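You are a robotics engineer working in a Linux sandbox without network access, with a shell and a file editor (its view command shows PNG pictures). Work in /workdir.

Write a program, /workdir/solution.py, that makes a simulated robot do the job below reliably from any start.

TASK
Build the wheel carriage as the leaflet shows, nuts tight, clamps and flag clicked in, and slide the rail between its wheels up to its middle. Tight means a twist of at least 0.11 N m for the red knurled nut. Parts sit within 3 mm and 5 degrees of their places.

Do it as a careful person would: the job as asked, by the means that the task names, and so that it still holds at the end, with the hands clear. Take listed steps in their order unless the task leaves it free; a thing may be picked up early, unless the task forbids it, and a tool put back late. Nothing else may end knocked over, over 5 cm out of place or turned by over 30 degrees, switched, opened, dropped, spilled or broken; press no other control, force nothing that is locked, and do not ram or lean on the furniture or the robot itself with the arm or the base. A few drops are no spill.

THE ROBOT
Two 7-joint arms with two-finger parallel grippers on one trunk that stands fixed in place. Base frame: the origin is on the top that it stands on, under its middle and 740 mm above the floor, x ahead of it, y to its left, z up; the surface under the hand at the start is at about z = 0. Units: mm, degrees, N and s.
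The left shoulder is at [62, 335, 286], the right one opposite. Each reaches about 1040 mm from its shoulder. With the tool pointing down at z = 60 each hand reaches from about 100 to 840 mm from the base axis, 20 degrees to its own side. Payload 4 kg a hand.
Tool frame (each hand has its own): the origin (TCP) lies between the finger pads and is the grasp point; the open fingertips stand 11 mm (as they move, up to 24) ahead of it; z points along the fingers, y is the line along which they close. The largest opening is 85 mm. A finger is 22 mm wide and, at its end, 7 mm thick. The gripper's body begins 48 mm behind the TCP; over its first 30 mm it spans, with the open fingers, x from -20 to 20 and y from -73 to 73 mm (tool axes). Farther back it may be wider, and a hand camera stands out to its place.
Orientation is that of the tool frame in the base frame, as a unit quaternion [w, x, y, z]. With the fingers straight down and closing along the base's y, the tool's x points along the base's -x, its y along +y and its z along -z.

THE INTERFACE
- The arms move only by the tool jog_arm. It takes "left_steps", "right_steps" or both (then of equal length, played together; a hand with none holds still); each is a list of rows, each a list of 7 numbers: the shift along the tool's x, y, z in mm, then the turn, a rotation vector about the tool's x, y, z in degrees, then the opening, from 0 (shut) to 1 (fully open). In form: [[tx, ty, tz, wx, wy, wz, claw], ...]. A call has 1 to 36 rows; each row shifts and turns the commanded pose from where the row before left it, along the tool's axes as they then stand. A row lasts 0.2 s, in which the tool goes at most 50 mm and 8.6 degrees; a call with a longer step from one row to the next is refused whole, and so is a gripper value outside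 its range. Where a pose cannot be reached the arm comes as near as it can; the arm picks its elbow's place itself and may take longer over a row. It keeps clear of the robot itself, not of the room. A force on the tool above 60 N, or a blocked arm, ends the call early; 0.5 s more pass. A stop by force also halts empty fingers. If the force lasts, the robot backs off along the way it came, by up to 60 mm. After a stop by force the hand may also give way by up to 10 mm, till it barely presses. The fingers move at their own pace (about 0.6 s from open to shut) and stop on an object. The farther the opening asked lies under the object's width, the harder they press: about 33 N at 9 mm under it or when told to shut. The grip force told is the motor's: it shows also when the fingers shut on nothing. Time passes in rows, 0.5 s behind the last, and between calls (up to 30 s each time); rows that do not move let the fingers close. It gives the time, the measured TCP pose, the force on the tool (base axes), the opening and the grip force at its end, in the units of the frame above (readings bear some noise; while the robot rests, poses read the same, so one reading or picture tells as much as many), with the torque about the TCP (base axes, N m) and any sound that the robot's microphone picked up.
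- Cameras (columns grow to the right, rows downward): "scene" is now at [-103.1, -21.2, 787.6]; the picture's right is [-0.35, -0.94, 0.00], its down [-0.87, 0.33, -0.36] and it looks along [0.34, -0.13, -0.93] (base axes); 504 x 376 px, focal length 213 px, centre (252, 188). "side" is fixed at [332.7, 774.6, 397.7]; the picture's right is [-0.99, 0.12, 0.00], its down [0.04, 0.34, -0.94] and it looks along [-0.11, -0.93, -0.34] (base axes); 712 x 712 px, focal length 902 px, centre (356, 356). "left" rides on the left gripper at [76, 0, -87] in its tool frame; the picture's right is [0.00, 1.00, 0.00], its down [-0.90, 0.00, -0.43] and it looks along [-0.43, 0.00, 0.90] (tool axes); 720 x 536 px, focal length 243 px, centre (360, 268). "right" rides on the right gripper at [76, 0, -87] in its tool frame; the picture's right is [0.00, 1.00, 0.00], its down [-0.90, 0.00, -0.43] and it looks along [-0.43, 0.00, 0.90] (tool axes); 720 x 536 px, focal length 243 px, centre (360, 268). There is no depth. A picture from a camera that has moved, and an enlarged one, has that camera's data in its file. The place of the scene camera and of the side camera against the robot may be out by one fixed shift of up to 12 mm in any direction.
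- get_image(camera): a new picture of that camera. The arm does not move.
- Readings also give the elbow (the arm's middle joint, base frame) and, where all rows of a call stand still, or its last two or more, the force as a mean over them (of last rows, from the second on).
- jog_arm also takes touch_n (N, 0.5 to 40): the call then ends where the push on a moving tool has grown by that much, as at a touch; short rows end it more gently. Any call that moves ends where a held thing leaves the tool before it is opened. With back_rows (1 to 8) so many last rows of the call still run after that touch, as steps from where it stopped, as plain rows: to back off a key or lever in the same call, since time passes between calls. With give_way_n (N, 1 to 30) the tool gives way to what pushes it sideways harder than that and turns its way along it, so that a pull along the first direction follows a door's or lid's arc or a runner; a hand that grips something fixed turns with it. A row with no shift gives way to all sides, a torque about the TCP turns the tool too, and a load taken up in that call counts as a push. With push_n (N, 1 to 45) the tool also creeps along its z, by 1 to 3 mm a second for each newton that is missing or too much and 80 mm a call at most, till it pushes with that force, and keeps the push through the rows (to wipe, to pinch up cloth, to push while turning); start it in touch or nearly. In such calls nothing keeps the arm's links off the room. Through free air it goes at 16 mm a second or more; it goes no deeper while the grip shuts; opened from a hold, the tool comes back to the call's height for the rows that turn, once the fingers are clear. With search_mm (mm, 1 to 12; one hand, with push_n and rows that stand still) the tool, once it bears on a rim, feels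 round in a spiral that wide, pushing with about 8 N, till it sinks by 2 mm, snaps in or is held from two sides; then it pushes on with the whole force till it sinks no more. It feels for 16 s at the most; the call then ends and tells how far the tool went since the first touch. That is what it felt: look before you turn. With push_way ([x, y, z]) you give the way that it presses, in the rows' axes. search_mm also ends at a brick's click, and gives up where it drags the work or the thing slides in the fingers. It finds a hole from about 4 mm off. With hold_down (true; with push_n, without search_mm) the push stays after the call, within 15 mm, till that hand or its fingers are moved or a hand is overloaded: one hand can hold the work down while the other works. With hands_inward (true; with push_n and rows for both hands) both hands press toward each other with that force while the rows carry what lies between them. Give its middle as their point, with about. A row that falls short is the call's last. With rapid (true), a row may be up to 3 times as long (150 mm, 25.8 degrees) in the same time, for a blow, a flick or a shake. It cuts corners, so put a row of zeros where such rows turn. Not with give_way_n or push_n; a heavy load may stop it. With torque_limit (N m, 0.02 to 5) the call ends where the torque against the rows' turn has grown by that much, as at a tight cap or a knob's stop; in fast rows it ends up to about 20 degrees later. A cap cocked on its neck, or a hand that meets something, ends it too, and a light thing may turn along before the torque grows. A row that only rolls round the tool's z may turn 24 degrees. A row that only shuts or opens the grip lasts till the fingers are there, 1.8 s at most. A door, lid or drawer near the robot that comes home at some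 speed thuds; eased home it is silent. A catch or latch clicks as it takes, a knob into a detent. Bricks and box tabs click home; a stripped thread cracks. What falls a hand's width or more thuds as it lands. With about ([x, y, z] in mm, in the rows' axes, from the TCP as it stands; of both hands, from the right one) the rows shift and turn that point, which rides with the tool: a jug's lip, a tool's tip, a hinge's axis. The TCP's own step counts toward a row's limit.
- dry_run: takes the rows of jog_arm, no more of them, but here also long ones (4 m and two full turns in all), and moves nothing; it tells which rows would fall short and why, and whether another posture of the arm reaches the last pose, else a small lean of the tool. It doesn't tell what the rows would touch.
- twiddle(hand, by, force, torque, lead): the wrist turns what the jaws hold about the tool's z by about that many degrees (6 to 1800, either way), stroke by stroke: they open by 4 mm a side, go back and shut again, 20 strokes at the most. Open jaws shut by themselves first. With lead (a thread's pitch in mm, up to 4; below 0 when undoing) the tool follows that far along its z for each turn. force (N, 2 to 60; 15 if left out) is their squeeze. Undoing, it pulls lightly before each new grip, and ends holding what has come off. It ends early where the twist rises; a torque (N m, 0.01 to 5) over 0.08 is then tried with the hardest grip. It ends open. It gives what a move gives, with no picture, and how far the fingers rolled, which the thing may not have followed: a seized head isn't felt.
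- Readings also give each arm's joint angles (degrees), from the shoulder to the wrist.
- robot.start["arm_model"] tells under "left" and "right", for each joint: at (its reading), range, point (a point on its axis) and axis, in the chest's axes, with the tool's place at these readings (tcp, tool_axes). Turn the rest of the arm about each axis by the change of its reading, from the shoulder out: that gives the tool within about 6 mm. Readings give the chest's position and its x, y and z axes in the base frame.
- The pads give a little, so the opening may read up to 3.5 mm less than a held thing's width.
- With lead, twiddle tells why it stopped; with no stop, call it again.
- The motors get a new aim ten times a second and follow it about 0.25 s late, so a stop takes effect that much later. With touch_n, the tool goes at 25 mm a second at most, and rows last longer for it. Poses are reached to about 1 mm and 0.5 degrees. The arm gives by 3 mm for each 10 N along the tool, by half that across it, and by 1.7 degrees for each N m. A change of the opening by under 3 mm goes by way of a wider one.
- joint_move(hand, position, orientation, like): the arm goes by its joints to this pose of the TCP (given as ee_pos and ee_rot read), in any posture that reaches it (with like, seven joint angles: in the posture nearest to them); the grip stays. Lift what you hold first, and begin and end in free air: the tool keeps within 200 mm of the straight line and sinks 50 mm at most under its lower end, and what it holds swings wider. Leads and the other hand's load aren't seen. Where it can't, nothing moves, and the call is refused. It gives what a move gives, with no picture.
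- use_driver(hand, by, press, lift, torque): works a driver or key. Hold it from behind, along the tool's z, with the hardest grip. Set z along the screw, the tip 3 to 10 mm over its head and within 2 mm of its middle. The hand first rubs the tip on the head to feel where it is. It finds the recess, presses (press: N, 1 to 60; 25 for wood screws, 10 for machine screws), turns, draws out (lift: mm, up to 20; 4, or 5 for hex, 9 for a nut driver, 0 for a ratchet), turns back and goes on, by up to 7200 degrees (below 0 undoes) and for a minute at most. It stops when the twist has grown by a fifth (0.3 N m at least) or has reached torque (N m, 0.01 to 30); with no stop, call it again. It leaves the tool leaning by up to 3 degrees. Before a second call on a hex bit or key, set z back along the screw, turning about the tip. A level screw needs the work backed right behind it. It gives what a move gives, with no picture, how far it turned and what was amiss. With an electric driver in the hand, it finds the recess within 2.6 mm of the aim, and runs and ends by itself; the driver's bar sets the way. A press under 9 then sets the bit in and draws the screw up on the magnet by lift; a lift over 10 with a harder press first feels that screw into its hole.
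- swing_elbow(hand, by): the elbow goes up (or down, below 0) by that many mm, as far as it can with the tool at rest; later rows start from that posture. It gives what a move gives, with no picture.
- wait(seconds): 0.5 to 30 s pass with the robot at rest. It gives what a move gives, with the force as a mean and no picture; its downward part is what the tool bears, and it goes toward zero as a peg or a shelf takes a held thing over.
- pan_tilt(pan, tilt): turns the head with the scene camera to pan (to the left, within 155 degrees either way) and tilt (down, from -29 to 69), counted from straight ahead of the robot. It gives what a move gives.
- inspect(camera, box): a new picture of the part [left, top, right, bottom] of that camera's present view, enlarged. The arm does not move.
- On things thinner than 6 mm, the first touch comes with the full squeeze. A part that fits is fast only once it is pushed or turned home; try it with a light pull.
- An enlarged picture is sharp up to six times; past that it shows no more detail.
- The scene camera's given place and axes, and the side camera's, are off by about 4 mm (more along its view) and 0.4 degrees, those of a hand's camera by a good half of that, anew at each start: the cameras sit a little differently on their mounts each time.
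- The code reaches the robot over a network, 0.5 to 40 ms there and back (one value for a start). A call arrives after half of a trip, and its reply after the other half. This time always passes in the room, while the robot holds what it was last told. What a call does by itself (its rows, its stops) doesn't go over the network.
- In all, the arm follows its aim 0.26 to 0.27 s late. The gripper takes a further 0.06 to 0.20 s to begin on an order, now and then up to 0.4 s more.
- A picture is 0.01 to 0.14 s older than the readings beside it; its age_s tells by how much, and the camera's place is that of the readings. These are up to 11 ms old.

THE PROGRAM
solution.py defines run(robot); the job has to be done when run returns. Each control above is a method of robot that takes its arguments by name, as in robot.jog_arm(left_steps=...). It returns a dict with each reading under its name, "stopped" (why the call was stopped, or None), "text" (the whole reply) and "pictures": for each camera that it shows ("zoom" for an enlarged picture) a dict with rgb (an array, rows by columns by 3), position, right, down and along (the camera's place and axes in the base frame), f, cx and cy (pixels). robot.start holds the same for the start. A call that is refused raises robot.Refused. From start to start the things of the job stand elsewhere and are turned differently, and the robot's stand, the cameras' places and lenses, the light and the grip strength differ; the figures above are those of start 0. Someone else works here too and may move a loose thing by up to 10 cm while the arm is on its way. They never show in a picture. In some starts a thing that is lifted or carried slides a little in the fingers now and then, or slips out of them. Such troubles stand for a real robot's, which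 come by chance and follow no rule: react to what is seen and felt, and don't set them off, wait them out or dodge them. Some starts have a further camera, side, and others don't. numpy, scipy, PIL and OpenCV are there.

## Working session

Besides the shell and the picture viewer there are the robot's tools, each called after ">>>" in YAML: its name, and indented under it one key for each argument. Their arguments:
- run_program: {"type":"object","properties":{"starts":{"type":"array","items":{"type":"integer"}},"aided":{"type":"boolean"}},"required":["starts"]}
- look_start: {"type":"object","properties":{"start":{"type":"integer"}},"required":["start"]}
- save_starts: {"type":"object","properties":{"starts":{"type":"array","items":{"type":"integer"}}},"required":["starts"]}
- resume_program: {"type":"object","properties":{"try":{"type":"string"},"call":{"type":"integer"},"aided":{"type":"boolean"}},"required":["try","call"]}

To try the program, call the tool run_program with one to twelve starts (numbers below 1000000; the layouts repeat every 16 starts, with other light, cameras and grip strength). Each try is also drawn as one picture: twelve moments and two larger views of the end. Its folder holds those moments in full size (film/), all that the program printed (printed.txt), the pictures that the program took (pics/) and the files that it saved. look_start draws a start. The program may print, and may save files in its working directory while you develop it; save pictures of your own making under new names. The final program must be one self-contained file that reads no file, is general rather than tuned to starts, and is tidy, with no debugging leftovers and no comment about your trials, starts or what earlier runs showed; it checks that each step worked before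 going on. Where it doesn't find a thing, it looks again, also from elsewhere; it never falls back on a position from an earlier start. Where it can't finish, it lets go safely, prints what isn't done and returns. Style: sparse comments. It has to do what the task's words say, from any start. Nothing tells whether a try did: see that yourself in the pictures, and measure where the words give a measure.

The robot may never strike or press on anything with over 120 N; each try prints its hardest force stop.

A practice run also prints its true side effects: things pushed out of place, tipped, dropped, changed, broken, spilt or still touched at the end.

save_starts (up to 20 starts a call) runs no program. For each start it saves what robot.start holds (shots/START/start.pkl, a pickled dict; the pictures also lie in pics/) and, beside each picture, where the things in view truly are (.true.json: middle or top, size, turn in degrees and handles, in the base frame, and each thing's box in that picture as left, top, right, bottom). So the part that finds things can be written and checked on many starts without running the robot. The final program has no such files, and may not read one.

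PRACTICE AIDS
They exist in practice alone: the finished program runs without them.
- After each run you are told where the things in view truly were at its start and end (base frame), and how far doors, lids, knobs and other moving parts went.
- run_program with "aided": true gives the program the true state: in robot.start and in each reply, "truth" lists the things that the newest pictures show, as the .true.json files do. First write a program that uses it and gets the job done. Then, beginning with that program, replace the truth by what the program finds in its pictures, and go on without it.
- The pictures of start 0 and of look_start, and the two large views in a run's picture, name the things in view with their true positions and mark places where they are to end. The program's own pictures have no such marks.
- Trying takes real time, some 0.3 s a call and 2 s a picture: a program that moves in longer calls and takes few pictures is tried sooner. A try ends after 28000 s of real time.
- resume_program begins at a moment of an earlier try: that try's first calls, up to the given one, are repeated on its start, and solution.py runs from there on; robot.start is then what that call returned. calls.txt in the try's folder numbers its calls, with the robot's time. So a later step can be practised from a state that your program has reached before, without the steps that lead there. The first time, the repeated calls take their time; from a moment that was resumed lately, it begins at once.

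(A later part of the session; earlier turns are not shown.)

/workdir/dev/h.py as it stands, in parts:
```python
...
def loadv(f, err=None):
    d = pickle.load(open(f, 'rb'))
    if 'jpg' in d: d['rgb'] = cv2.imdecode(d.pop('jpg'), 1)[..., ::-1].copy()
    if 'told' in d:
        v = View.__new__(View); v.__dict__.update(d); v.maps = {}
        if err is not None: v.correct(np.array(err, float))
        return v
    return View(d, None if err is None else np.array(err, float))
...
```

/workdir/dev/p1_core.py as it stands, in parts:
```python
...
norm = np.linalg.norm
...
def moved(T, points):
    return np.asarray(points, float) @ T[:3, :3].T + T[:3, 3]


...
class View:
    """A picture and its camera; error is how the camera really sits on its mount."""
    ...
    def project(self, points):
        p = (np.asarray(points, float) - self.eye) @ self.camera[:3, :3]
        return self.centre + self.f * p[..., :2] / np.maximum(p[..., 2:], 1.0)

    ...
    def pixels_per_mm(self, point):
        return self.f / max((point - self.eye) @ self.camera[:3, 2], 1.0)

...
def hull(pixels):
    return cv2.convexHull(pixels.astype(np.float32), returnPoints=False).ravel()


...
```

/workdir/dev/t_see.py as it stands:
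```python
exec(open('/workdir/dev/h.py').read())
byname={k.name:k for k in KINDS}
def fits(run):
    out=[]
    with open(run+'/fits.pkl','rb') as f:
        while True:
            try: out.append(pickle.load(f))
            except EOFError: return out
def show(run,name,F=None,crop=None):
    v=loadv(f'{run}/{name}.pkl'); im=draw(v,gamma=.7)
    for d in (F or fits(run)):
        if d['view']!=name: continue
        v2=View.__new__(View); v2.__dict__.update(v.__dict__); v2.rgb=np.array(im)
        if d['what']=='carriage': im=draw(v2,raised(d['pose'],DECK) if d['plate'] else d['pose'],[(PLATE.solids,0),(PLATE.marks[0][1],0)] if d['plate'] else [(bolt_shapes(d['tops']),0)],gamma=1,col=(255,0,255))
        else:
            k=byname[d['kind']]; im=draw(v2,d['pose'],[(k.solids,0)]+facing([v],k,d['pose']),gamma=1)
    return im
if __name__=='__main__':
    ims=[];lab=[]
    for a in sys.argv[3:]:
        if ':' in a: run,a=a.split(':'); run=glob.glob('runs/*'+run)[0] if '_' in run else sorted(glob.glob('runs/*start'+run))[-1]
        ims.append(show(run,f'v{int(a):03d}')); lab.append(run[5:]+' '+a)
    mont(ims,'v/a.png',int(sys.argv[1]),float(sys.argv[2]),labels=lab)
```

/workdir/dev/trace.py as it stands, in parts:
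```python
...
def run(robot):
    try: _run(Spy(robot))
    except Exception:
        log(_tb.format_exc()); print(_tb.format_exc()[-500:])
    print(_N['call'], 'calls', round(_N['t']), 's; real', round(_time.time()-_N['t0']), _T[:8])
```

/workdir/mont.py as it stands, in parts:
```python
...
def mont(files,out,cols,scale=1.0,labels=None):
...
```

```bash
cd /workdir; grep -v " go " runs/020_start33/log.txt | sed -n '/thread red knurled nut 0/,$p' | grep -v "jump" | cut -c1-210
```

```text
[346 465s] ===== thread red knurled nut 0 real 557
[349 467s] examine v059 True nut [253.  -50.3   6. ] tilt 0 yaw 0 sc 2.65
[352 468s] best right price 0.1 [253.  -50.3  26.8] yaw 90 swing 0 open 32 of 44
[356 475s] picked v060 red knurled nut w 17.8 17.8 hold [-0.9  0.  20.8] r [-0. -0.  0.]
[359 478s] best right price 0.0 [274.5  61.6  78.8] yaw 90 swing 0 open None of 22
[361 479s] hold v061 moved [-0.1  0.   0. ] 0.0deg w 17.8 shares [0.9] pres 0.92
[361 479s] carriage v061 [-0.3 -0.2] 0.1deg [0.87]
[362 481s] lower to 67.0 f6: +-0.2 side [-0.6  0.2] F [ 0.1  0.6 -0.3] 
[363 483s] lower to 58.0 f6: +-0.4 side [-0.4 -0.7] F [ 0.  -0.3 -0.4] 
[364 484s] lower to 49.0 f7: +8.6 side [-0.4 -0.7] F [-0.4 -0.4  0.5] STOP
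[366 486s] ===== tighten 0 real 585
[368 550s] twiddle fingers rolled: 950.0 | strokes: 6
[369 620s] twiddle fingers rolled: 910.0 | strokes: 6
[370 660s] twiddle fingers rolled: 302.0 | strokes: 4 | stopped: the twist at the wrist rose to the torque asked for
[373 662s] ===== thread red knurled nut 1 real 1089
[376 664s] examine v063 True nut [192.   -2.9   6. ] tilt 0 yaw 0 sc 2.61
[379 666s] best right price 0.1 [192.   -2.9  26.8] yaw -60 swing 0 open 32 of 44
[383 672s] picked v064 red knurled nut w 18.1 18.1 hold [ 0.1  0.  20.3] r [ 0.  -0.1  0. ]
[386 675s] best right price 0.0 [316.   39.   78.3] yaw -60 swing 0 open None of 22
[388 676s] hold v065 moved [-0.  -0.2  0. ] 0.0deg w 18.1 shares [0.78] pres 0.83
[388 676s] carriage v065 [ 0.3 -0.1] -0.4deg [0.85]
[389 678s] lower to 67.0 f6: +0.2 side [-0.4 -0.1] F [ 0.2  0.1 -0.2] 
[390 680s] lower to 58.0 f6: +-0.6 side [-0.2  0.2] F [0.4 0.  0.1] 
[391 682s] lower to 49.0 f7: +8.0 side [0.2 0.4] F [-0.1 -0.8  0.5] STOP
[393 684s] ===== tighten 1 real 1117
[395 744s] twiddle fingers rolled: 820.0 | strokes: 6
[396 815s] twiddle fingers rolled: 900.0 | strokes: 6
[397 866s] twiddle fingers rolled: 431.0 | strokes: 5 | stopped: the twist at the wrist rose to the torque asked for
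[400 868s] ===== thread red knurled nut 2 real 1602
[403 871s] examine v067 True nut [247.1 -97.1   6. ] tilt 0 yaw 0 sc 2.55
[406 872s] best right price 0.1 [247.1 -97.1  26.8] yaw -30 swing 0 open 32 of 44
[410 878s] picked v068 red knurled nut w 17.9 17.9 hold [-0.1 -0.  20.7] r [-0.   0.1 -0. ]
[413 882s] best right price 0.0 [316.3  82.3  78.7] yaw -31 swing 0 open None of 22
[415 883s] hold v069 moved [-0.  -0.9  0. ] 0.0deg w 17.9 shares [0.83] pres 0.86
[415 883s] carriage v069 [ 0.1 -0.7] 0.5deg [0.97]
[416 885s] lower to 67.0 f6: +-0.1 side [-0.3 -0.7] F [0.3 0.8 0. ] 
[417 887s] lower to 58.0 f6: +0.1 side [0.1 0. ] F [ 0.3 -0.5 -0.6] 
[418 888s] lower to 49.0 f7: +7.1 side [-0.1 -0.5] F [-0.5 -0.5  0.8] STOP
[420 890s] ===== tighten 2 real 1633
[422 952s] twiddle fingers rolled: 840.0 | strokes: 6
[423 1022s] twiddle fingers rolled: 900.0 | strokes: 6
[424 1074s] twiddle fingers rolled: 441.0 | strokes: 5 | stopped: the twist at the wrist rose to the torque asked for
[427 1076s] ===== click_in sensor flag (0, 18.56) real 2123
[433 1083s] examine v072 True flag [ 438.4 -186.4    7. ] tilt 90 yaw 130 sc 2.12
[436 1088s] best right price 7.3 [ 447.7 -193.1   26.2] yaw -36 swing 45 open 26 of 4
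[440 1094s] picked v073 sensor flag w 12.1 12.1 hold [ 4.6 -0.  23.1] r [ -0.  -45.1  -0. ]
[464 1120s] REFUSED joint_move it found no way there; nothing moved
[473 1135s] best right price 1.4 [ 469.1 -166.8   28.1] yaw -90 swing 45 open None of 9
[474 1135s] hold v074 moved [0.1 0.3 0. ] 0.0deg w 12.1 shares [0.94] pres 0.51
[475 1139s] lower to -3.0 f3: +0.9 side [-0.3 -0.2] F [0.6 0.7 1.2] 
[487 1156s] examine v076 True flag [ 469.2 -186.    14.5] tilt 0 yaw 90 sc 2.37
[490 1159s] best right price 1.4 [ 469.2 -186.    32.3] yaw 90 swing 0 open 26 of 12
[494 1166s] picked v077 sensor flag w 12.0 12.0 hold [-0.5  0.  17.6] r [-0.  -0.1  0. ]
[497 1169s] best right price 0.7 [313.   61.1  78.6] yaw 90 swing 0 open None of 2
[499 1170s] hold v078 moved [-0.1 -0.9  0. ] 0.0deg w 12.0 shares [0.7] pres 0.26
[499 1170s] carriage v078 [1.  0.4] 0.9deg [0.7]
[500 1173s] lower to 55.0 f6: +-0.3 side [-0.6 -0.5] F [-0.5  0.7 -0.1] 
[501 1178s] jog_arm heard: snap
[501 1178s] lower to 34.0 f30: +11.8 side [0.9 0.4] F [-2.  -4.3 23.6] 
[504 1182s] ===== click_in belt clamp (29, -14) real 2252
[510 1189s] examine v080 True clamp [ 371.5 -137.6   16.2] tilt 0 yaw 56 sc 2.66
[513 1194s] best right price 2.9 [ 371.5 -137.6   43.9] yaw 56 swing 0 open 34 of 8
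[517 1200s] picked v081 belt clamp w 19.9 19.9 hold [ 0.5  0.  27. ] r [-0.  -0.2  0. ]
[520 1203s] best right price 0.2 [281.3  29.7  83. ] yaw 91 swing 0 open None of 2
[522 1204s] hold v082 moved [-0.  -0.4  0. ] 0.0deg w 19.9 shares [0.57] pres 0.92
[522 1204s] carriage v082 [-0.6  0.3] -0.1deg [0.79]
[523 1207s] lower to 55.0 f6: +0.1 side [-0.2 -0.2] F [ 0.4 -0.5 -0.2] 
[524 1212s] jog_arm heard: snap
[524 1212s] lower to 34.0 f30: +11.0 side [-0.1  0.2] F [-2.9 -5.9 23.9] 
[527 1216s] ===== click_in belt clamp (-29, -14) real 2312
[533 1222s] examine v084 True clamp [ 336.3 -162.6   15. ] tilt 9 yaw 50 sc 2.72
[536 1228s] best right price 2.4 [ 331.9 -162.7   42.3] yaw 49 swing 9 open 34 of 8
[540 1235s] picked v085 belt clamp w 19.6 19.6 hold [-0.8 -0.  27.1] r [ 0.  -0.1 -0. ]
[543 1239s] best right price 0.2 [280.7  89.6  83.1] yaw 91 swing 0 open None of 2
[545 1240s] hold v086 moved [-0.  -0.2  0. ] 0.0deg w 19.6 shares [0.9] pres 0.93
[545 1240s] carriage v086 [ 0.3 -0. ] -1.1deg [0.83]
[546 1242s] lower to 55.0 f6: +-0.6 side [-0.5 -0.4] F [-1.2 -0.7  0.2] 
[547 1247s] jog_arm heard: snap
[547 1247s] lower to 34.0 f30: +10.8 side [0.2 1.5] F [-3.5 -5.5 24.9] 
[550 1252s] ===== enter_rail real 2371
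[553 1254s] examine v087 True rail [461.8  74.8  10. ] tilt 0 yaw 91 sc 2.25
[556 1256s] best right price 0.4 [461.8  74.8  26.2] yaw 91 swing 0 open 34 of 4
[560 1262s] picked v088 slotted rail w 20.3 20.3 hold [-0.2  0.  15.4] r [ 0. -0. -0.]
[563 1266s] best right price 0.0 [294.7  -4.   46.4] yaw 90 swing 0 open None of 2
[564 1266s] hold v089 moved [-0.1  1.4 -3. ] 0.3deg w 20.3 shares [0.25, 0.71, 0.69, 0.7] pres 0.87
[565 1268s] lower to 21.0 f6: +-1.0 side [-0.8 -0.2] F [ 0.5 -0.3 -1.6] 
[566 1274s] lower to 21.0 f7: +-0.6 side [ -0.7 -13. ] F [ 0.   2.1 -1.9] STOP
[568 1278s] lower to 22.5 f6: +-0.7 side [-0.8 -0.7] F [ 0.   0.6 -0.6] 
[569 1285s] lower to 22.5 f7: +-0.3 side [-0.3 -1.4] F [-0.2 -2.4 -2.1] 
[571 1286s] ===== centre_rail real 2442
[581 1301s] carriage v091 [-0.4  0.4] 0.3deg [0.53]
[581 1301s] ===== g real 2468
[581 1301s] BACK OFF
[583 1304s] ===== park real 2470
```

View /workdir/runs/020_start33/film.png

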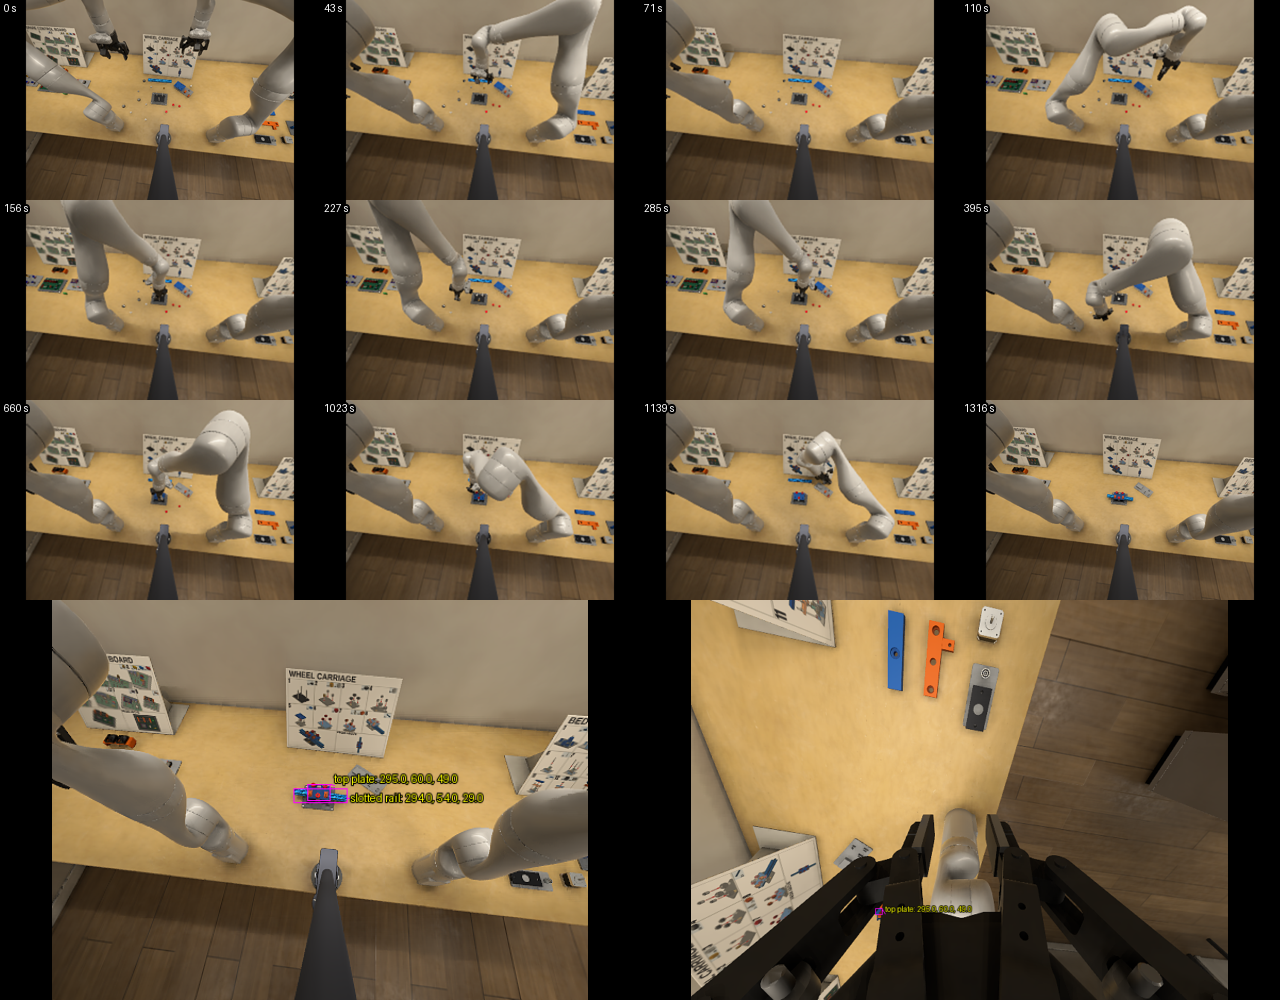

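```bash
cd /workdir; python dev/t_see.py 3 0.75 33:89 33:90 33:91 41:$(ls runs/020_start41/v*.pkl | tail -3 | head -1 | sed 's/.*v0*//;s/.pkl//') $(ls runs/020_start41/v*.pkl | tail -2 | sed 's/.*v0*//;s/.pkl//'); grep -v " go " runs/020_start41/log.txt | sed -n '/tighten 0/,$p' | grep -v "jump" | cut -c1-190 | grep -v -e "best" -e "to 67" -e "to 58"
```

```text
[320 422s] ===== tighten 0 real 552
[320 422s] BACK OFF
[330 438s] carriage v056 [0.7 0.2] 0.1deg [0.83]
[332 512s] twiddle fingers rolled: 940.0 | strokes: 6
[333 583s] twiddle fingers rolled: 900.0 | strokes: 6
[334 620s] twiddle fingers rolled: 296.0 | strokes: 4 | stopped: the twist at the wrist rose to the torque asked for
[337 623s] ===== thread red knurled nut 1 real 1094
[342 631s] examine v058 True nut [ 188.2 -458.1    6. ] tilt 0 yaw 0 sc 2.52
[349 639s] picked v059 red knurled nut w 17.6 17.6 hold [ 6.9  0.  22.3] r [ 0.  22.4  0. ]
[354 644s] hold v060 moved [0.1 0.1 0. ] 0.0deg w 17.6 shares [0.85] pres 0.58
[354 644s] carriage v060 [-1.3  0.3] 0.6deg [0.91]
[357 649s] lower to 49.0 f7: +8.5 side [0.4 0.1] F [-0.1 -0.3  0.4] STOP
[359 651s] ===== tighten 1 real 1127
[359 651s] BACK OFF
[365 656s] carriage v061 [0.  1.1] -0.3deg [0.8]
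[367 723s] twiddle fingers rolled: 960.0 | strokes: 6
[368 793s] twiddle fingers rolled: 900.0 | strokes: 6
[369 831s] twiddle fingers rolled: 286.0 | strokes: 4 | stopped: the twist at the wrist rose to the torque asked for
[372 834s] ===== thread red knurled nut 2 real 1595
[377 842s] examine v063 True nut [ 407.6 -476.9    6. ] tilt 0 yaw 0 sc 2.55
[384 850s] picked v064 red knurled nut w 17.8 17.8 hold [ 0.7  0.  21.4] r [ 0.  -0.2 -0. ]
[389 855s] hold v065 moved [ 0.1 -0.1 -0. ] 0.0deg w 17.8 shares [0.89] pres 0.95
[389 855s] carriage v065 [ 0.4 -1.2] 0.7deg [0.87]
[392 860s] lower to 49.0 f7: +8.0 side [0.1 0.6] F [-0.2 -0.5 -0.4] STOP
[394 863s] ===== tighten 2 real 1635
[396 935s] twiddle fingers rolled: 970.0 | strokes: 6
[397 995s] twiddle fingers rolled: 357.0 | strokes: 8
[398 1022s] twiddle fingers rolled: 2.0 | strokes: 5 | stopped: the arm has no room for the strokes
[401 1026s] TROUBLE the nut is not tight on the plate
[401 1026s] BACK OFF
[403 1028s] BACK OFF
[406 1032s] swing_elbow right hand out of reach, approached as far as the arm can: row 1
[406 1032s] SWING right [  62.   10.   48.  141.  -15.   33. -143.]
[410 1033s] carriage v067 [-0.2 -0.2] -0.6deg [0.91]
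[412 1095s] twiddle fingers rolled: 800.0 | strokes: 5
[413 1118s] twiddle fingers rolled: 16.0 | strokes: 2 | stopped: the twist at the wrist rose to the torque asked for
[416 1120s] ===== click_in sensor flag (0, 18.56) real 2264
[424 1134s] examine v070 True flag [ 525.1 -391.4   18.9] tilt 0 yaw 50 sc 2.26
[433 1147s] picked v071 sensor flag w 12.0 12.0 hold [ 0.2  0.  18. ] r [ 0.  -0.1 -0. ]
[442 1162s] hold v072 moved [ 0.4 -1.2 -0. ] 0.0deg w 12.0 shares [0.63, 0.67, 0.57, 0.58] pres 0.16
[442 1162s] carriage v072 [0.2 0.9] 0.4deg [0.87]
[443 1165s] lower to 55.0 f6: +1.0 side [1.1 0.9] F [ 0.5 -0.2  0. ] 
[444 1170s] jog_arm heard: snap
[444 1170s] lower to 34.0 f30: +10.2 side [1.1 0. ] F [-0.6  0.   2.2] STOP
[447 1173s] ===== click_in belt clamp (29, -14) real 2334
[457 1190s] examine v074 True clamp [ 480.1 -373.2   15.7] tilt 0 yaw 111 sc 2.64
[464 1201s] picked v075 belt clamp w 19.9 19.9 hold [-0.1 -0.  27.9] r [ 0.  -0.1 -0. ]
[469 1204s] hold v076 moved [ 0. -0. -0.] 0.0deg w 19.9 shares [0.96] pres 0.93
[469 1204s] carriage v076 [ 0.1 -0.3] 0.3deg [0.81]
[470 1207s] lower to 55.0 f6: +-0.0 side [ 0.4 -0.1] F [-0.6 -0.2  0.5] 
[471 1212s] jog_arm heard: snap
[471 1212s] lower to 34.0 f30: +8.7 side [ 0.1 -0.3] F [-1.6 -0.3  1.6] STOP
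[474 1215s] ===== click_in belt clamp (-29, -14) real 2399
[480 1222s] examine v078 True clamp [ 492.1 -405.9   15.5] tilt 0 yaw 111 sc 2.68
[487 1232s] picked v079 belt clamp w 19.8 19.8 hold [-0.4 -0.  31.4] r [-0.  11.2  0. ]
[492 1237s] hold v080 moved [-0.1 -0.2  0. ] 0.0deg w 19.8 shares [0.46] pres 0.92
[492 1237s] carriage v080 [0.3 0.5] -0.6deg [0.91]
[493 1239s] lower to 55.0 f6: +0.5 side [ 0.1 -0.2] F [-0.8  0.1  0. ] 
[494 1244s] lower to 34.0 f30: +11.2 side [ 1.7 -0.8] F [-0.4  0.   3.1] STOP
[497 1248s] ===== enter_rail real 2453
[500 1250s] examine v081 True rail [ 352.2 -142.2   10. ] tilt 0 yaw 134 sc 2.17
[507 1258s] picked v082 slotted rail w 20.1 20.1 hold [-1.7 -0.  15.8] r [ 0.  -0.1  0. ]
[515 1270s] hold v083 moved [ 0.1  0.8 -3.9] 0.8deg w 20.1 shares [0.2, 0.83, 0.83, 0.81] pres 0.92
[516 1272s] lower to 21.0 f6: +0.1 side [-0.2 -0.3] F [ 0.1 -0.3  0. ] 
[517 1279s] lower to 21.0 f7: +-2.1 side [-2.  0.] F [ 0.5  0.7 -2.2] 
[519 1281s] ===== centre_rail real 2515
[536 1304s] carriage v086 [-1.5  0.2] -0.3deg [0.68]
[543 1312s] carriage v087 [-0.2 -0. ] 0.1deg [0.74]
[543 1312s] ===== g real 2591
[543 1312s] BACK OFF
[545 1316s] ===== park real 2593
```

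View /workdir/v/a.png

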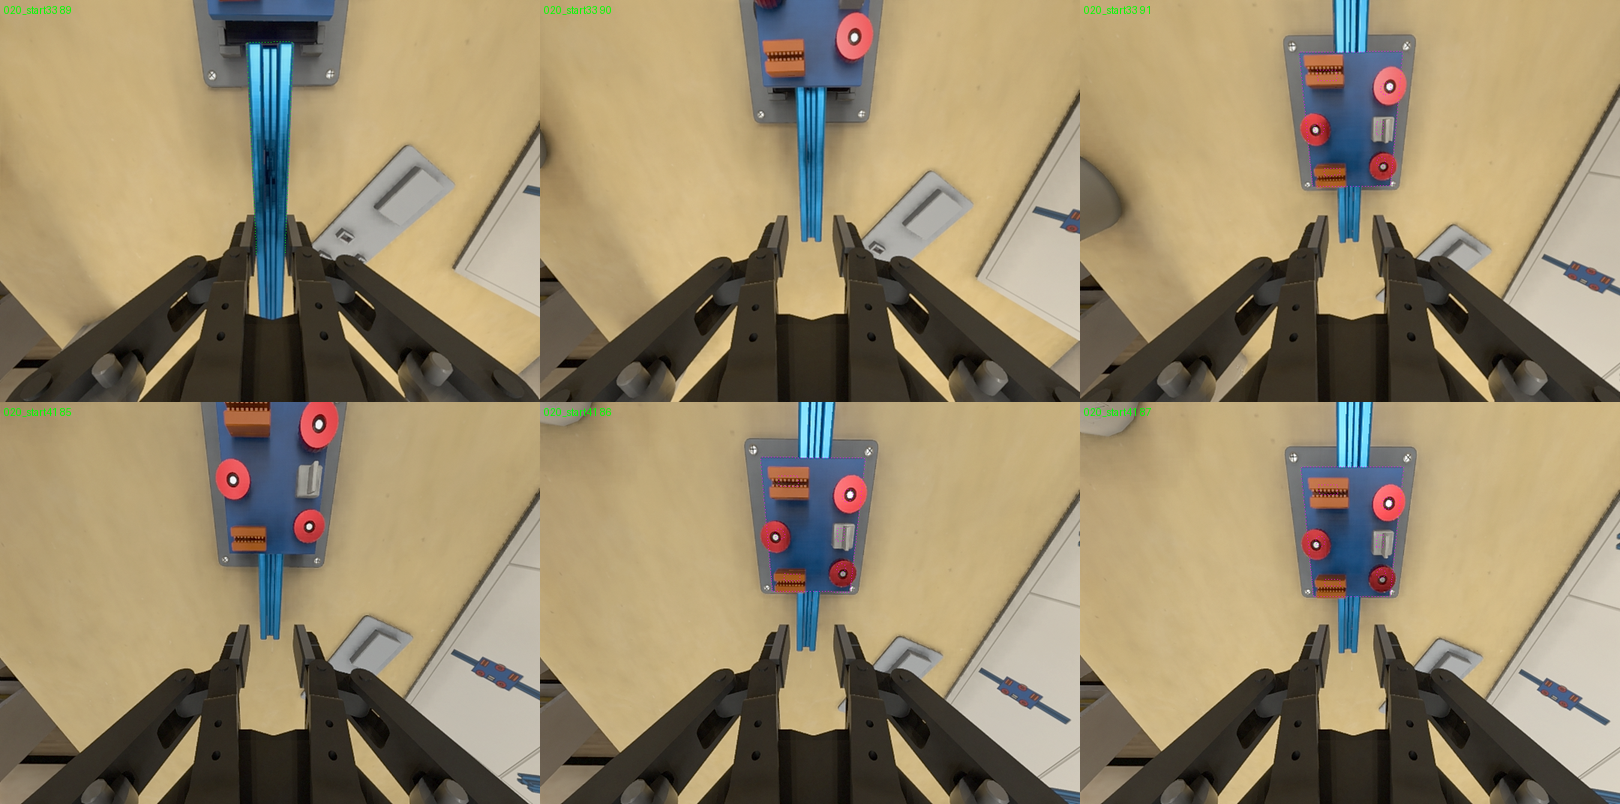

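```bash
cd /workdir; grep -v " go " runs/020_start44/log.txt | sed -n '/thread red knurled nut 0/,$p' | grep -v "jump" | cut -c1-180 | awk '!/to 67/' | head -75
```

```text
[334 426s] ===== thread red knurled nut 0 real 550
[337 428s] examine v056 True nut [ 333.2 -291.3    6. ] tilt 0 yaw 0 sc 2.61
[340 430s] best right price 2.0 [ 331.5 -290.3   28.5] yaw -30 swing 11 open 32 of 68
[344 436s] picked v057 red knurled nut w 18.0 18.0 hold [ 6.1 -0.  21.3] r [-0.  10.9  0. ]
[347 439s] best right price 0.0 [ 255.7 -223.    80.1] yaw -30 swing 11 open None of 13
[349 440s] hold v058 moved [ 0.1 -0.5 -0. ] 0.0deg w 18.0 shares [0.86] pres 0.84
[349 440s] carriage v058 [0.3 0.1] -0.1deg [0.85]
[351 444s] lower to 58.0 f6: +0.9 side [-0.6  0.1] F [0.7 1.4 0.1] 
[352 445s] lower to 49.0 f7: +8.1 side [-0.8  0.3] F [0.4 0.6 0.4] STOP
[354 447s] ===== tighten 0 real 579
[354 447s] BACK OFF
[361 456s] best right price 2.0 [ 257.7 -224.    84.9] yaw -30 swing 0 open 27 of 44
[362 456s] carriage v059 [ 0.4 -0.2] 0.0deg [0.95]
[364 523s] twiddle fingers rolled: 508.0 | strokes: 9
[365 553s] twiddle fingers rolled: 2.0 | strokes: 5 | stopped: the arm has no room for the strokes
[368 557s] TROUBLE the nut is not tight on the plate
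[368 557s] BACK OFF
[370 559s] BACK OFF
[373 563s] swing_elbow right hand out of reach, approached as far as the arm can: row 1
[373 563s] SWING right [  77.   11.   57.  142.  -17.   33. -142.]
[376 564s] best right price 2.1 [ 257.8 -224.4   85.3] yaw -120 swing 0 open 27 of 44
[377 564s] carriage v061 [-0.9  0.5] -0.5deg [0.89]
[379 636s] twiddle fingers rolled: 477.0 | strokes: 8
[380 709s] twiddle fingers rolled: 344.0 | strokes: 9
[381 778s] twiddle fingers rolled: 560.0 | strokes: 4 | stopped: the grip shut on nothing
[384 780s] TROUBLE the nut is not tight on the plate
[384 780s] BACK OFF
[386 782s] BACK OFF
[393 793s] best right price 2.2 [ 257.3 -223.3   80.4] yaw -120 swing 0 open 27 of 44
[394 793s] carriage v063 [-0.4 -0.2] 2.0deg [0.56]
[396 852s] twiddle fingers rolled: 236.0 | strokes: 6 | stopped: the twist at the wrist rose to the torque asked for
[399 856s] ===== thread red knurled nut 1 real 1397
[402 858s] examine v065 True nut [ 285.  -360.4    6. ] tilt 0 yaw 0 sc 2.60
[407 868s] best right price 2.4 [ 283.  -360.9   28.5] yaw 15 swing 11 open 32 of 65
[411 874s] picked v066 red knurled nut w 17.3 17.3 hold [ 6.1 -0.  22. ] r [-0.  11.4  0. ]
[414 877s] best right price 0.0 [ 300.6 -208.9   80.8] yaw 17 swing 11 open None of 19
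[416 878s] hold v067 moved [ 0.  -0.2  0. ] 0.0deg w 17.3 shares [0.86] pres 0.72
[416 878s] carriage v067 [ 0. -0.] -0.0deg [0.0]
[418 882s] lower to 58.0 f6: +6.4 side [0.6 0.3] F [-0.2 -0.4  0.9] STOP
[421 884s] hold v068 moved [-0. -0. -0.] 0.0deg w 17.3 shares [0.85] pres 0.71
[421 884s] carriage v068 [ 0. -0.] -0.0deg [0.0]
[423 887s] lower to 58.0 f6: +6.2 side [ 0.5 -0.4] F [-0.2  0.6 -0.1] STOP
[426 890s] lower to 58.0 f6: +5.4 side [ 1.9 -0.2] F [0.3 0.  0.9] STOP
[429 893s] lower to 58.0 f6: +5.3 side [ 0.6 -0.6] F [-0.2 -1.7  1.6] STOP
[432 896s] lower to 58.0 f6: +6.4 side [0.5 0.8] F [1.6 0.5 0.5] STOP
[435 900s] lower to 58.0 f6: +5.5 side [ 0.6 -0.2] F [-0.3  0.1  0.8] STOP
[438 903s] lower to 58.0 f6: +6.4 side [ 0.6 -0.1] F [-0.6 -0.4  1. ] STOP
[441 906s] lower to 58.0 f6: +5.6 side [0.5 0.6] F [-0.5 -0.1  0.8] STOP
[444 909s] lower to 58.0 f6: +5.7 side [0.7 0.2] F [ 0.8 -0.5  0.9] STOP
[447 913s] lower to 58.0 f6: +5.2 side [-0.1  0.4] F [-0.5 -0.7  0.6] STOP
[450 916s] lower to 58.0 f6: +6.4 side [0.5 0.7] F [0.6 0.2 1.2] STOP
[453 920s] lower to 58.0 f6: +5.3 side [-0.   0.1] F [ 0.  -0.2  2.4] STOP
[456 923s] lower to 58.0 f6: +6.2 side [-0.4 -0.1] F [ 0.5 -0.5  0. ] STOP
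[459 927s] lower to 58.0 f6: +5.4 side [-0.3 -0.1] F [-0.6 -0.3  0.3] STOP
[460 927s] BACK OFF
[464 932s] best right price 0.0 [ 394.7 -184.2   28.8] yaw 15 swing 11 open None of 34
[465 932s] hold v069 moved [0. 0. 0.] 0.0deg w 17.3 shares [0.81] pres 0.65
[466 935s] lower to -3.0 f3: +2.8 side [0.3 0.3] F [ 0.1 -0.3  1.1] STOP
[471 939s] examine v070 True nut [ 396.7 -183.5    6. ] tilt 0 yaw 0 sc 2.47
[474 941s] best right price 0.1 [ 396.7 -183.5   26.8] yaw 30 swing 0 open 32 of 44
[478 948s] picked v071 red knurled nut w 18.0 18.0 hold [-0.1 -0.  19.6] r [0.  0.2 0. ]
[481 950s] best right price 0.0 [ 302.3 -208.4   77.6] yaw 32 swing 0 open None of 22
[483 951s] hold v072 moved [ 0.  -0.2  0. ] 0.0deg w 18.0 shares [0.85] pres 0.73
[483 951s] carriage v072 [ 0. -0.] -0.0deg [0.0]
[485 954s] lower to 58.0 f6: +8.2 side [1.1 0.9] F [ 0.  -0.2  1.6] STOP
[488 956s] hold v073 moved [0. 0. 0.] 0.0deg w 17.4 shares [0.84] pres 0.74
[488 956s] carriage v073 [ 0. -0.] -0.0deg [0.0]
[490 960s] lower to 58.0 f6: +8.2 side [0.7 0.8] F [0.  0.6 1.8] STOP
[493 963s] lower to 58.0 f6: +8.1 side [0.8 0.7] F [-0.4  0.6  0.7] STOP
[496 966s] lower to 58.0 f6: +8.3 side [0.7 0.1] F [0.9 0.3 1.2] STOP
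[499 969s] lower to 58.0 f6: +7.9 side [0.1 1. ] F [-0.3  0.1  0.1] STOP
[502 972s] lower to 58.0 f6: +8.0 side [0.8 0.5] F [-0.3 -0.1  0.8] STOP
[505 976s] lower to 58.0 f6: +8.3 side [1.2 0.1] F [0.4 0.4 0.7] STOP
[508 978s] lower to 58.0 f6: +8.3 side [0.1 1.1] F [0.8 0.5 1.3] STOP
[511 982s] lower to 58.0 f6: +8.3 side [0.8 0.2] F [0.2 0.2 1.1] STOP
```

```bash
cd /workdir; grep -v " go " runs/020_start43/log.txt | sed -n '/click_in sensor/,$p' | grep -v "jump" | cut -c1-180 | awk '!/to 55/' | head -60;  grep -h twiddle runs/020_start43/log.txt
```

```text
[461 1108s] ===== click_in sensor flag (0, 18.56) real 2295
[469 1118s] examine v069 True flag [ 368.6 -249.2   20.7] tilt 0 yaw 83 sc 2.29
[472 1123s] best left price 2.6 [ 368.6 -249.2   38.5] yaw -97 swing 0 open 26 of 16
[476 1130s] picked v070 sensor flag w 12.6 12.6 hold [ 0.3  0.  17.7] r [-0.   0.2 -0. ]
[479 1133s] best left price 0.6 [263.7   9.3  78.7] yaw -89 swing 0 open None of 2
[481 1134s] hold v071 moved [-0.5 -0.3  0. ] 0.0deg w 12.6 shares [0.83] pres 0.30
[481 1134s] carriage v071 [0.5 0.1] -0.7deg [0.94]
[483 1142s] lower to 34.0 f30: +16.8 side [ 2.  -2.1] F [ 0.5 -0.1  2.7] STOP
[486 1144s] hold v072 moved [ 0.4 -0.8  0. ] 0.0deg w 11.9 shares [0.53] pres 0.35
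[486 1144s] carriage v072 [0.1 0.5] 0.1deg [0.93]
[488 1151s] lower to 34.0 f30: +16.8 side [ 1.3 -1.8] F [0.7 0.5 3.1] STOP
[491 1157s] lower to 34.0 f30: +16.6 side [ 1.  -2.3] F [0.5 0.5 2.8] STOP
[494 1163s] lower to 34.0 f30: +16.6 side [ 2.4 -1.7] F [ 0.9 -0.4  2.4] STOP
[497 1169s] lower to 34.0 f30: +16.6 side [ 2.2 -2. ] F [0.7 0.1 3.1] STOP
[500 1175s] lower to 34.0 f30: +16.4 side [ 2.  -0.7] F [0.5 2.2 1.7] STOP
[503 1181s] lower to 34.0 f30: +16.5 side [ 1.7 -2.7] F [-0.6  1.1  3.8] STOP
[506 1187s] lower to 34.0 f30: +16.6 side [ 1.2 -1.1] F [-0.3  1.5  3.1] STOP
[509 1193s] lower to 34.0 f30: +16.4 side [ 1.7 -2.2] F [-0.2  0.2  2.6] STOP
[512 1199s] lower to 34.0 f30: +16.4 side [ 2.6 -0.5] F [0.8 2.5 2.6] STOP
[515 1205s] lower to 34.0 f30: +16.1 side [ 1.4 -1.6] F [0.6 1.6 3.5] STOP
[518 1211s] lower to 34.0 f30: +16.1 side [1.3 0.2] F [-0.4  2.2  4.2] STOP
[521 1218s] lower to 34.0 f30: +15.9 side [ 2.7 -2.9] F [1.8 0.  3.5] STOP
[524 1224s] lower to 34.0 f30: +16.6 side [ 0.8 -0.6] F [-0.7  1.5  3.3] STOP
[525 1225s] BACK OFF
[529 1229s] best left price 0.0 [350.    7.9  32.7] yaw -90 swing 0 open None of 33
[530 1229s] hold v073 moved [ 0.2 -0.8  0. ] 0.0deg w 11.9 shares [0.64] pres 0.34
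[531 1233s] lower to -3.0 f3: +1.5 side [ 0.9 -1. ] F [-0.5 -0.3  0.4] STOP
[539 1241s] examine v075 True flag [351.1   5.3  14.5] tilt 0 yaw 90 sc 2.32
[542 1245s] best left price 1.6 [351.1   5.3  32.3] yaw -90 swing 0 open 26 of 12
[546 1252s] picked v076 sensor flag w 12.3 12.3 hold [-1.2 -0.  16.1] r [ 0.   0.1 -0. ]
[549 1254s] best left price 1.0 [264.2   7.   77.1] yaw -90 swing 0 open None of 2
[551 1255s] hold v077 moved [0.1 0.  0. ] 0.0deg w 12.3 shares [0.81] pres 0.21
[551 1255s] carriage v077 [0.7 0.2] -0.1deg [0.92]
[553 1262s] lower to 34.0 f30: +17.3 side [ 1.3 -0.9] F [1.5 3.  3.1] STOP
[556 1265s] hold v078 moved [-0.  -0.4  0. ] 0.0deg w 12.3 shares [0.45] pres 0.20
[556 1265s] carriage v078 [-0.2 -0.7] 0.0deg [0.9]
[562 1276s] lower to 34.0 f30: +17.2 side [-1.8  0.8] F [0.1 2.2 2.7] STOP
[565 1282s] jog_arm heard: snap
[565 1282s] lower to 34.0 f30: +12.0 side [-0.7 -0.1] F [-0.9  1.2  2.2] STOP
[568 1286s] ===== click_in belt clamp (29, -14) real 2743
[574 1293s] examine v080 True clamp [ 334.8 -228.7   15.9] tilt 0 yaw 84 sc 2.64
[577 1297s] best left price 1.8 [ 334.8 -228.7   43.5] yaw -96 swing 0 open 34 of 4
[581 1304s] picked v081 belt clamp w 19.9 19.9 hold [-1.7 -0.  28.6] r [-0. -0. -0.]
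[584 1306s] best left price 0.1 [231.1 -22.8  84.6] yaw -90 swing 0 open None of 2
[586 1308s] hold v082 moved [ 0.1 -0.  -0. ] 0.0deg w 19.9 shares [0.64] pres 0.89
[586 1308s] carriage v082 [-0.1 -1.4] 0.2deg [0.87]
[588 1315s] lower to 34.0 f30: +14.0 side [ 1.4 -4.4] F [-2.2 -1.  26.7] 
[591 1318s] hold v083 moved [ 0.1 -1.2  1.5] 5.5deg w 19.9 shares [0.68, 0.83, 0.34, 0.4] pres 0.84
[591 1318s] carriage v083 [-1.9  0.3] -0.7deg [0.89]
[593 1326s] jog_arm heard: snap
[593 1326s] lower to 34.0 f30: +10.5 side [ 0.3 -0.3] F [-3.2  6.4 24.5] 
[596 1330s] ===== click_in belt clamp (-29, -14) real 2835
[602 1337s] examine v085 True clamp [ 287.5 -254.2    6.6] tilt 90 yaw -156 sc 2.28
[602 1337s] best None of 0
[602 1337s] TROUBLE the belt clamp cannot be reached
[602 1337s] BACK OFF
[610 1351s] examine v087 True clamp [ 287.4 -254.2    6.7] tilt 90 yaw -89 sc 2.25
[610 1351s] best None of 0
[610 1351s] TROUBLE the belt clamp cannot be reached
[610 1351s] BACK OFF
[380 551s] twiddle fingers rolled: 920.0 | strokes: 6
[381 621s] twiddle fingers rolled: 900.0 | strokes: 6
[382 659s] twiddle fingers rolled: 328.0 | strokes: 4 | stopped: the twist at the wrist rose to the torque asked for
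[409 752s] twiddle fingers rolled: 820.0 | strokes: 6
[410 822s] twiddle fingers rolled: 900.0 | strokes: 6
[411 873s] twiddle fingers rolled: 431.0 | strokes: 5 | stopped: the twist at the wrist rose to the torque asked for
[456 984s] twiddle fingers rolled: 800.0 | strokes: 5
[457 1053s] twiddle fingers rolled: 900.0 | strokes: 6
[458 1105s] twiddle fingers rolled: 456.0 | strokes: 5 | stopped: the twist at the wrist rose to the torque asked for
```

```bash
cd /workdir; python dev/t_see.py 3 0.8 43:71 72 77 43:78 41:72 41:80
```

```text
(no output)
```

View /workdir/v/a.png

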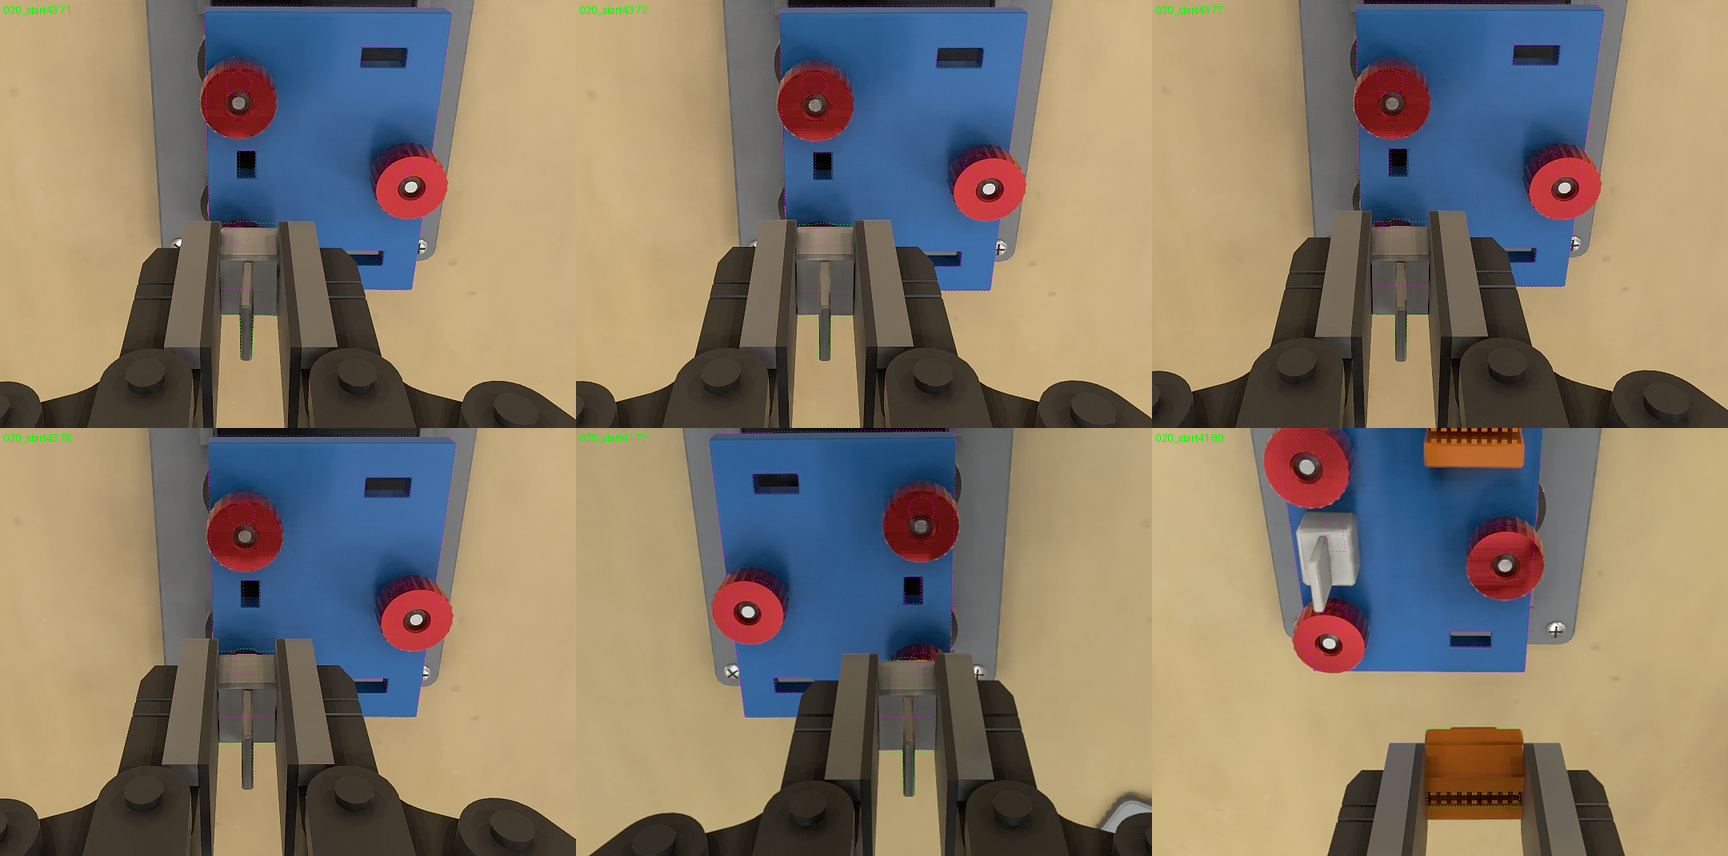

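```bash
cd /workdir; cat > dev/t_zoom.py <<'E'
"""t_zoom.py COLS SPAN_MM RUN:N ... : enlarged crops round the last part fit in each view, with all model edges."""
exec(open('/workdir/dev/t_see.py').read().split("if __name__")[0])
def zoomed(v, P, span, out=420):
    c=v.project(P); s=span*v.pixels_per_mm(P); k=out/s
    w=View.__new__(View); w.__dict__.update(v.__dict__); w.maps={}
    w.rgb=cv2.warpAffine(v.rgb,np.c_[k*np.eye(2), out/2-k*c+(k-1)/2],(out,out),flags=cv2.INTER_CUBIC)
    w.f=v.f*k; w.centre=(v.centre-c)*k+out/2
    return w
def wire(w,kind,T,gamma=.7,col=(0,255,0)):
    im=(255*(w.rgb/255.)**gamma).astype(np.uint8).copy()
    for s in kind.solids:
        for z in np.unique(s[:,2]):
            p=s[s[:,2]==z]; p=p[hull(p[:,:2])]
            for a,b in zip(p,np.roll(p,-1,0)):
                for u in w.project(moved(T,np.linspace(a,b,int(norm(a-b)*1.5)+2))): cv2.circle(im,(int(u[0]),int(u[1])),0,col,-1)
    return Image.fromarray(im)
if __name__=='__main__':
    ims=[];lab=[]
    for a in sys.argv[3:]:
        if ':' in a: run,a=a.split(':'); run=glob.glob('runs/*'+run)[0] if '_' in run else sorted(glob.glob('runs/*start'+run))[-1]
        n=f'v{int(a):03d}'; d=[d for d in fits(run) if d['view']<=n and d['what']!='carriage'][-1]; k=byname[d['kind']]
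        ims.append(wire(zoomed(loadv(f'{run}/{n}.pkl'),moved(d['pose'],k.middle),float(sys.argv[2])),k,d['pose'])); lab.append(run[5:]+' '+a)
    mont(ims,'v/a.png',int(sys.argv[1]),1,labels=lab)
E
python dev/t_zoom.py 4 42 43:69 70 71 72 75 76 77 78
```

```text
(no output)
```

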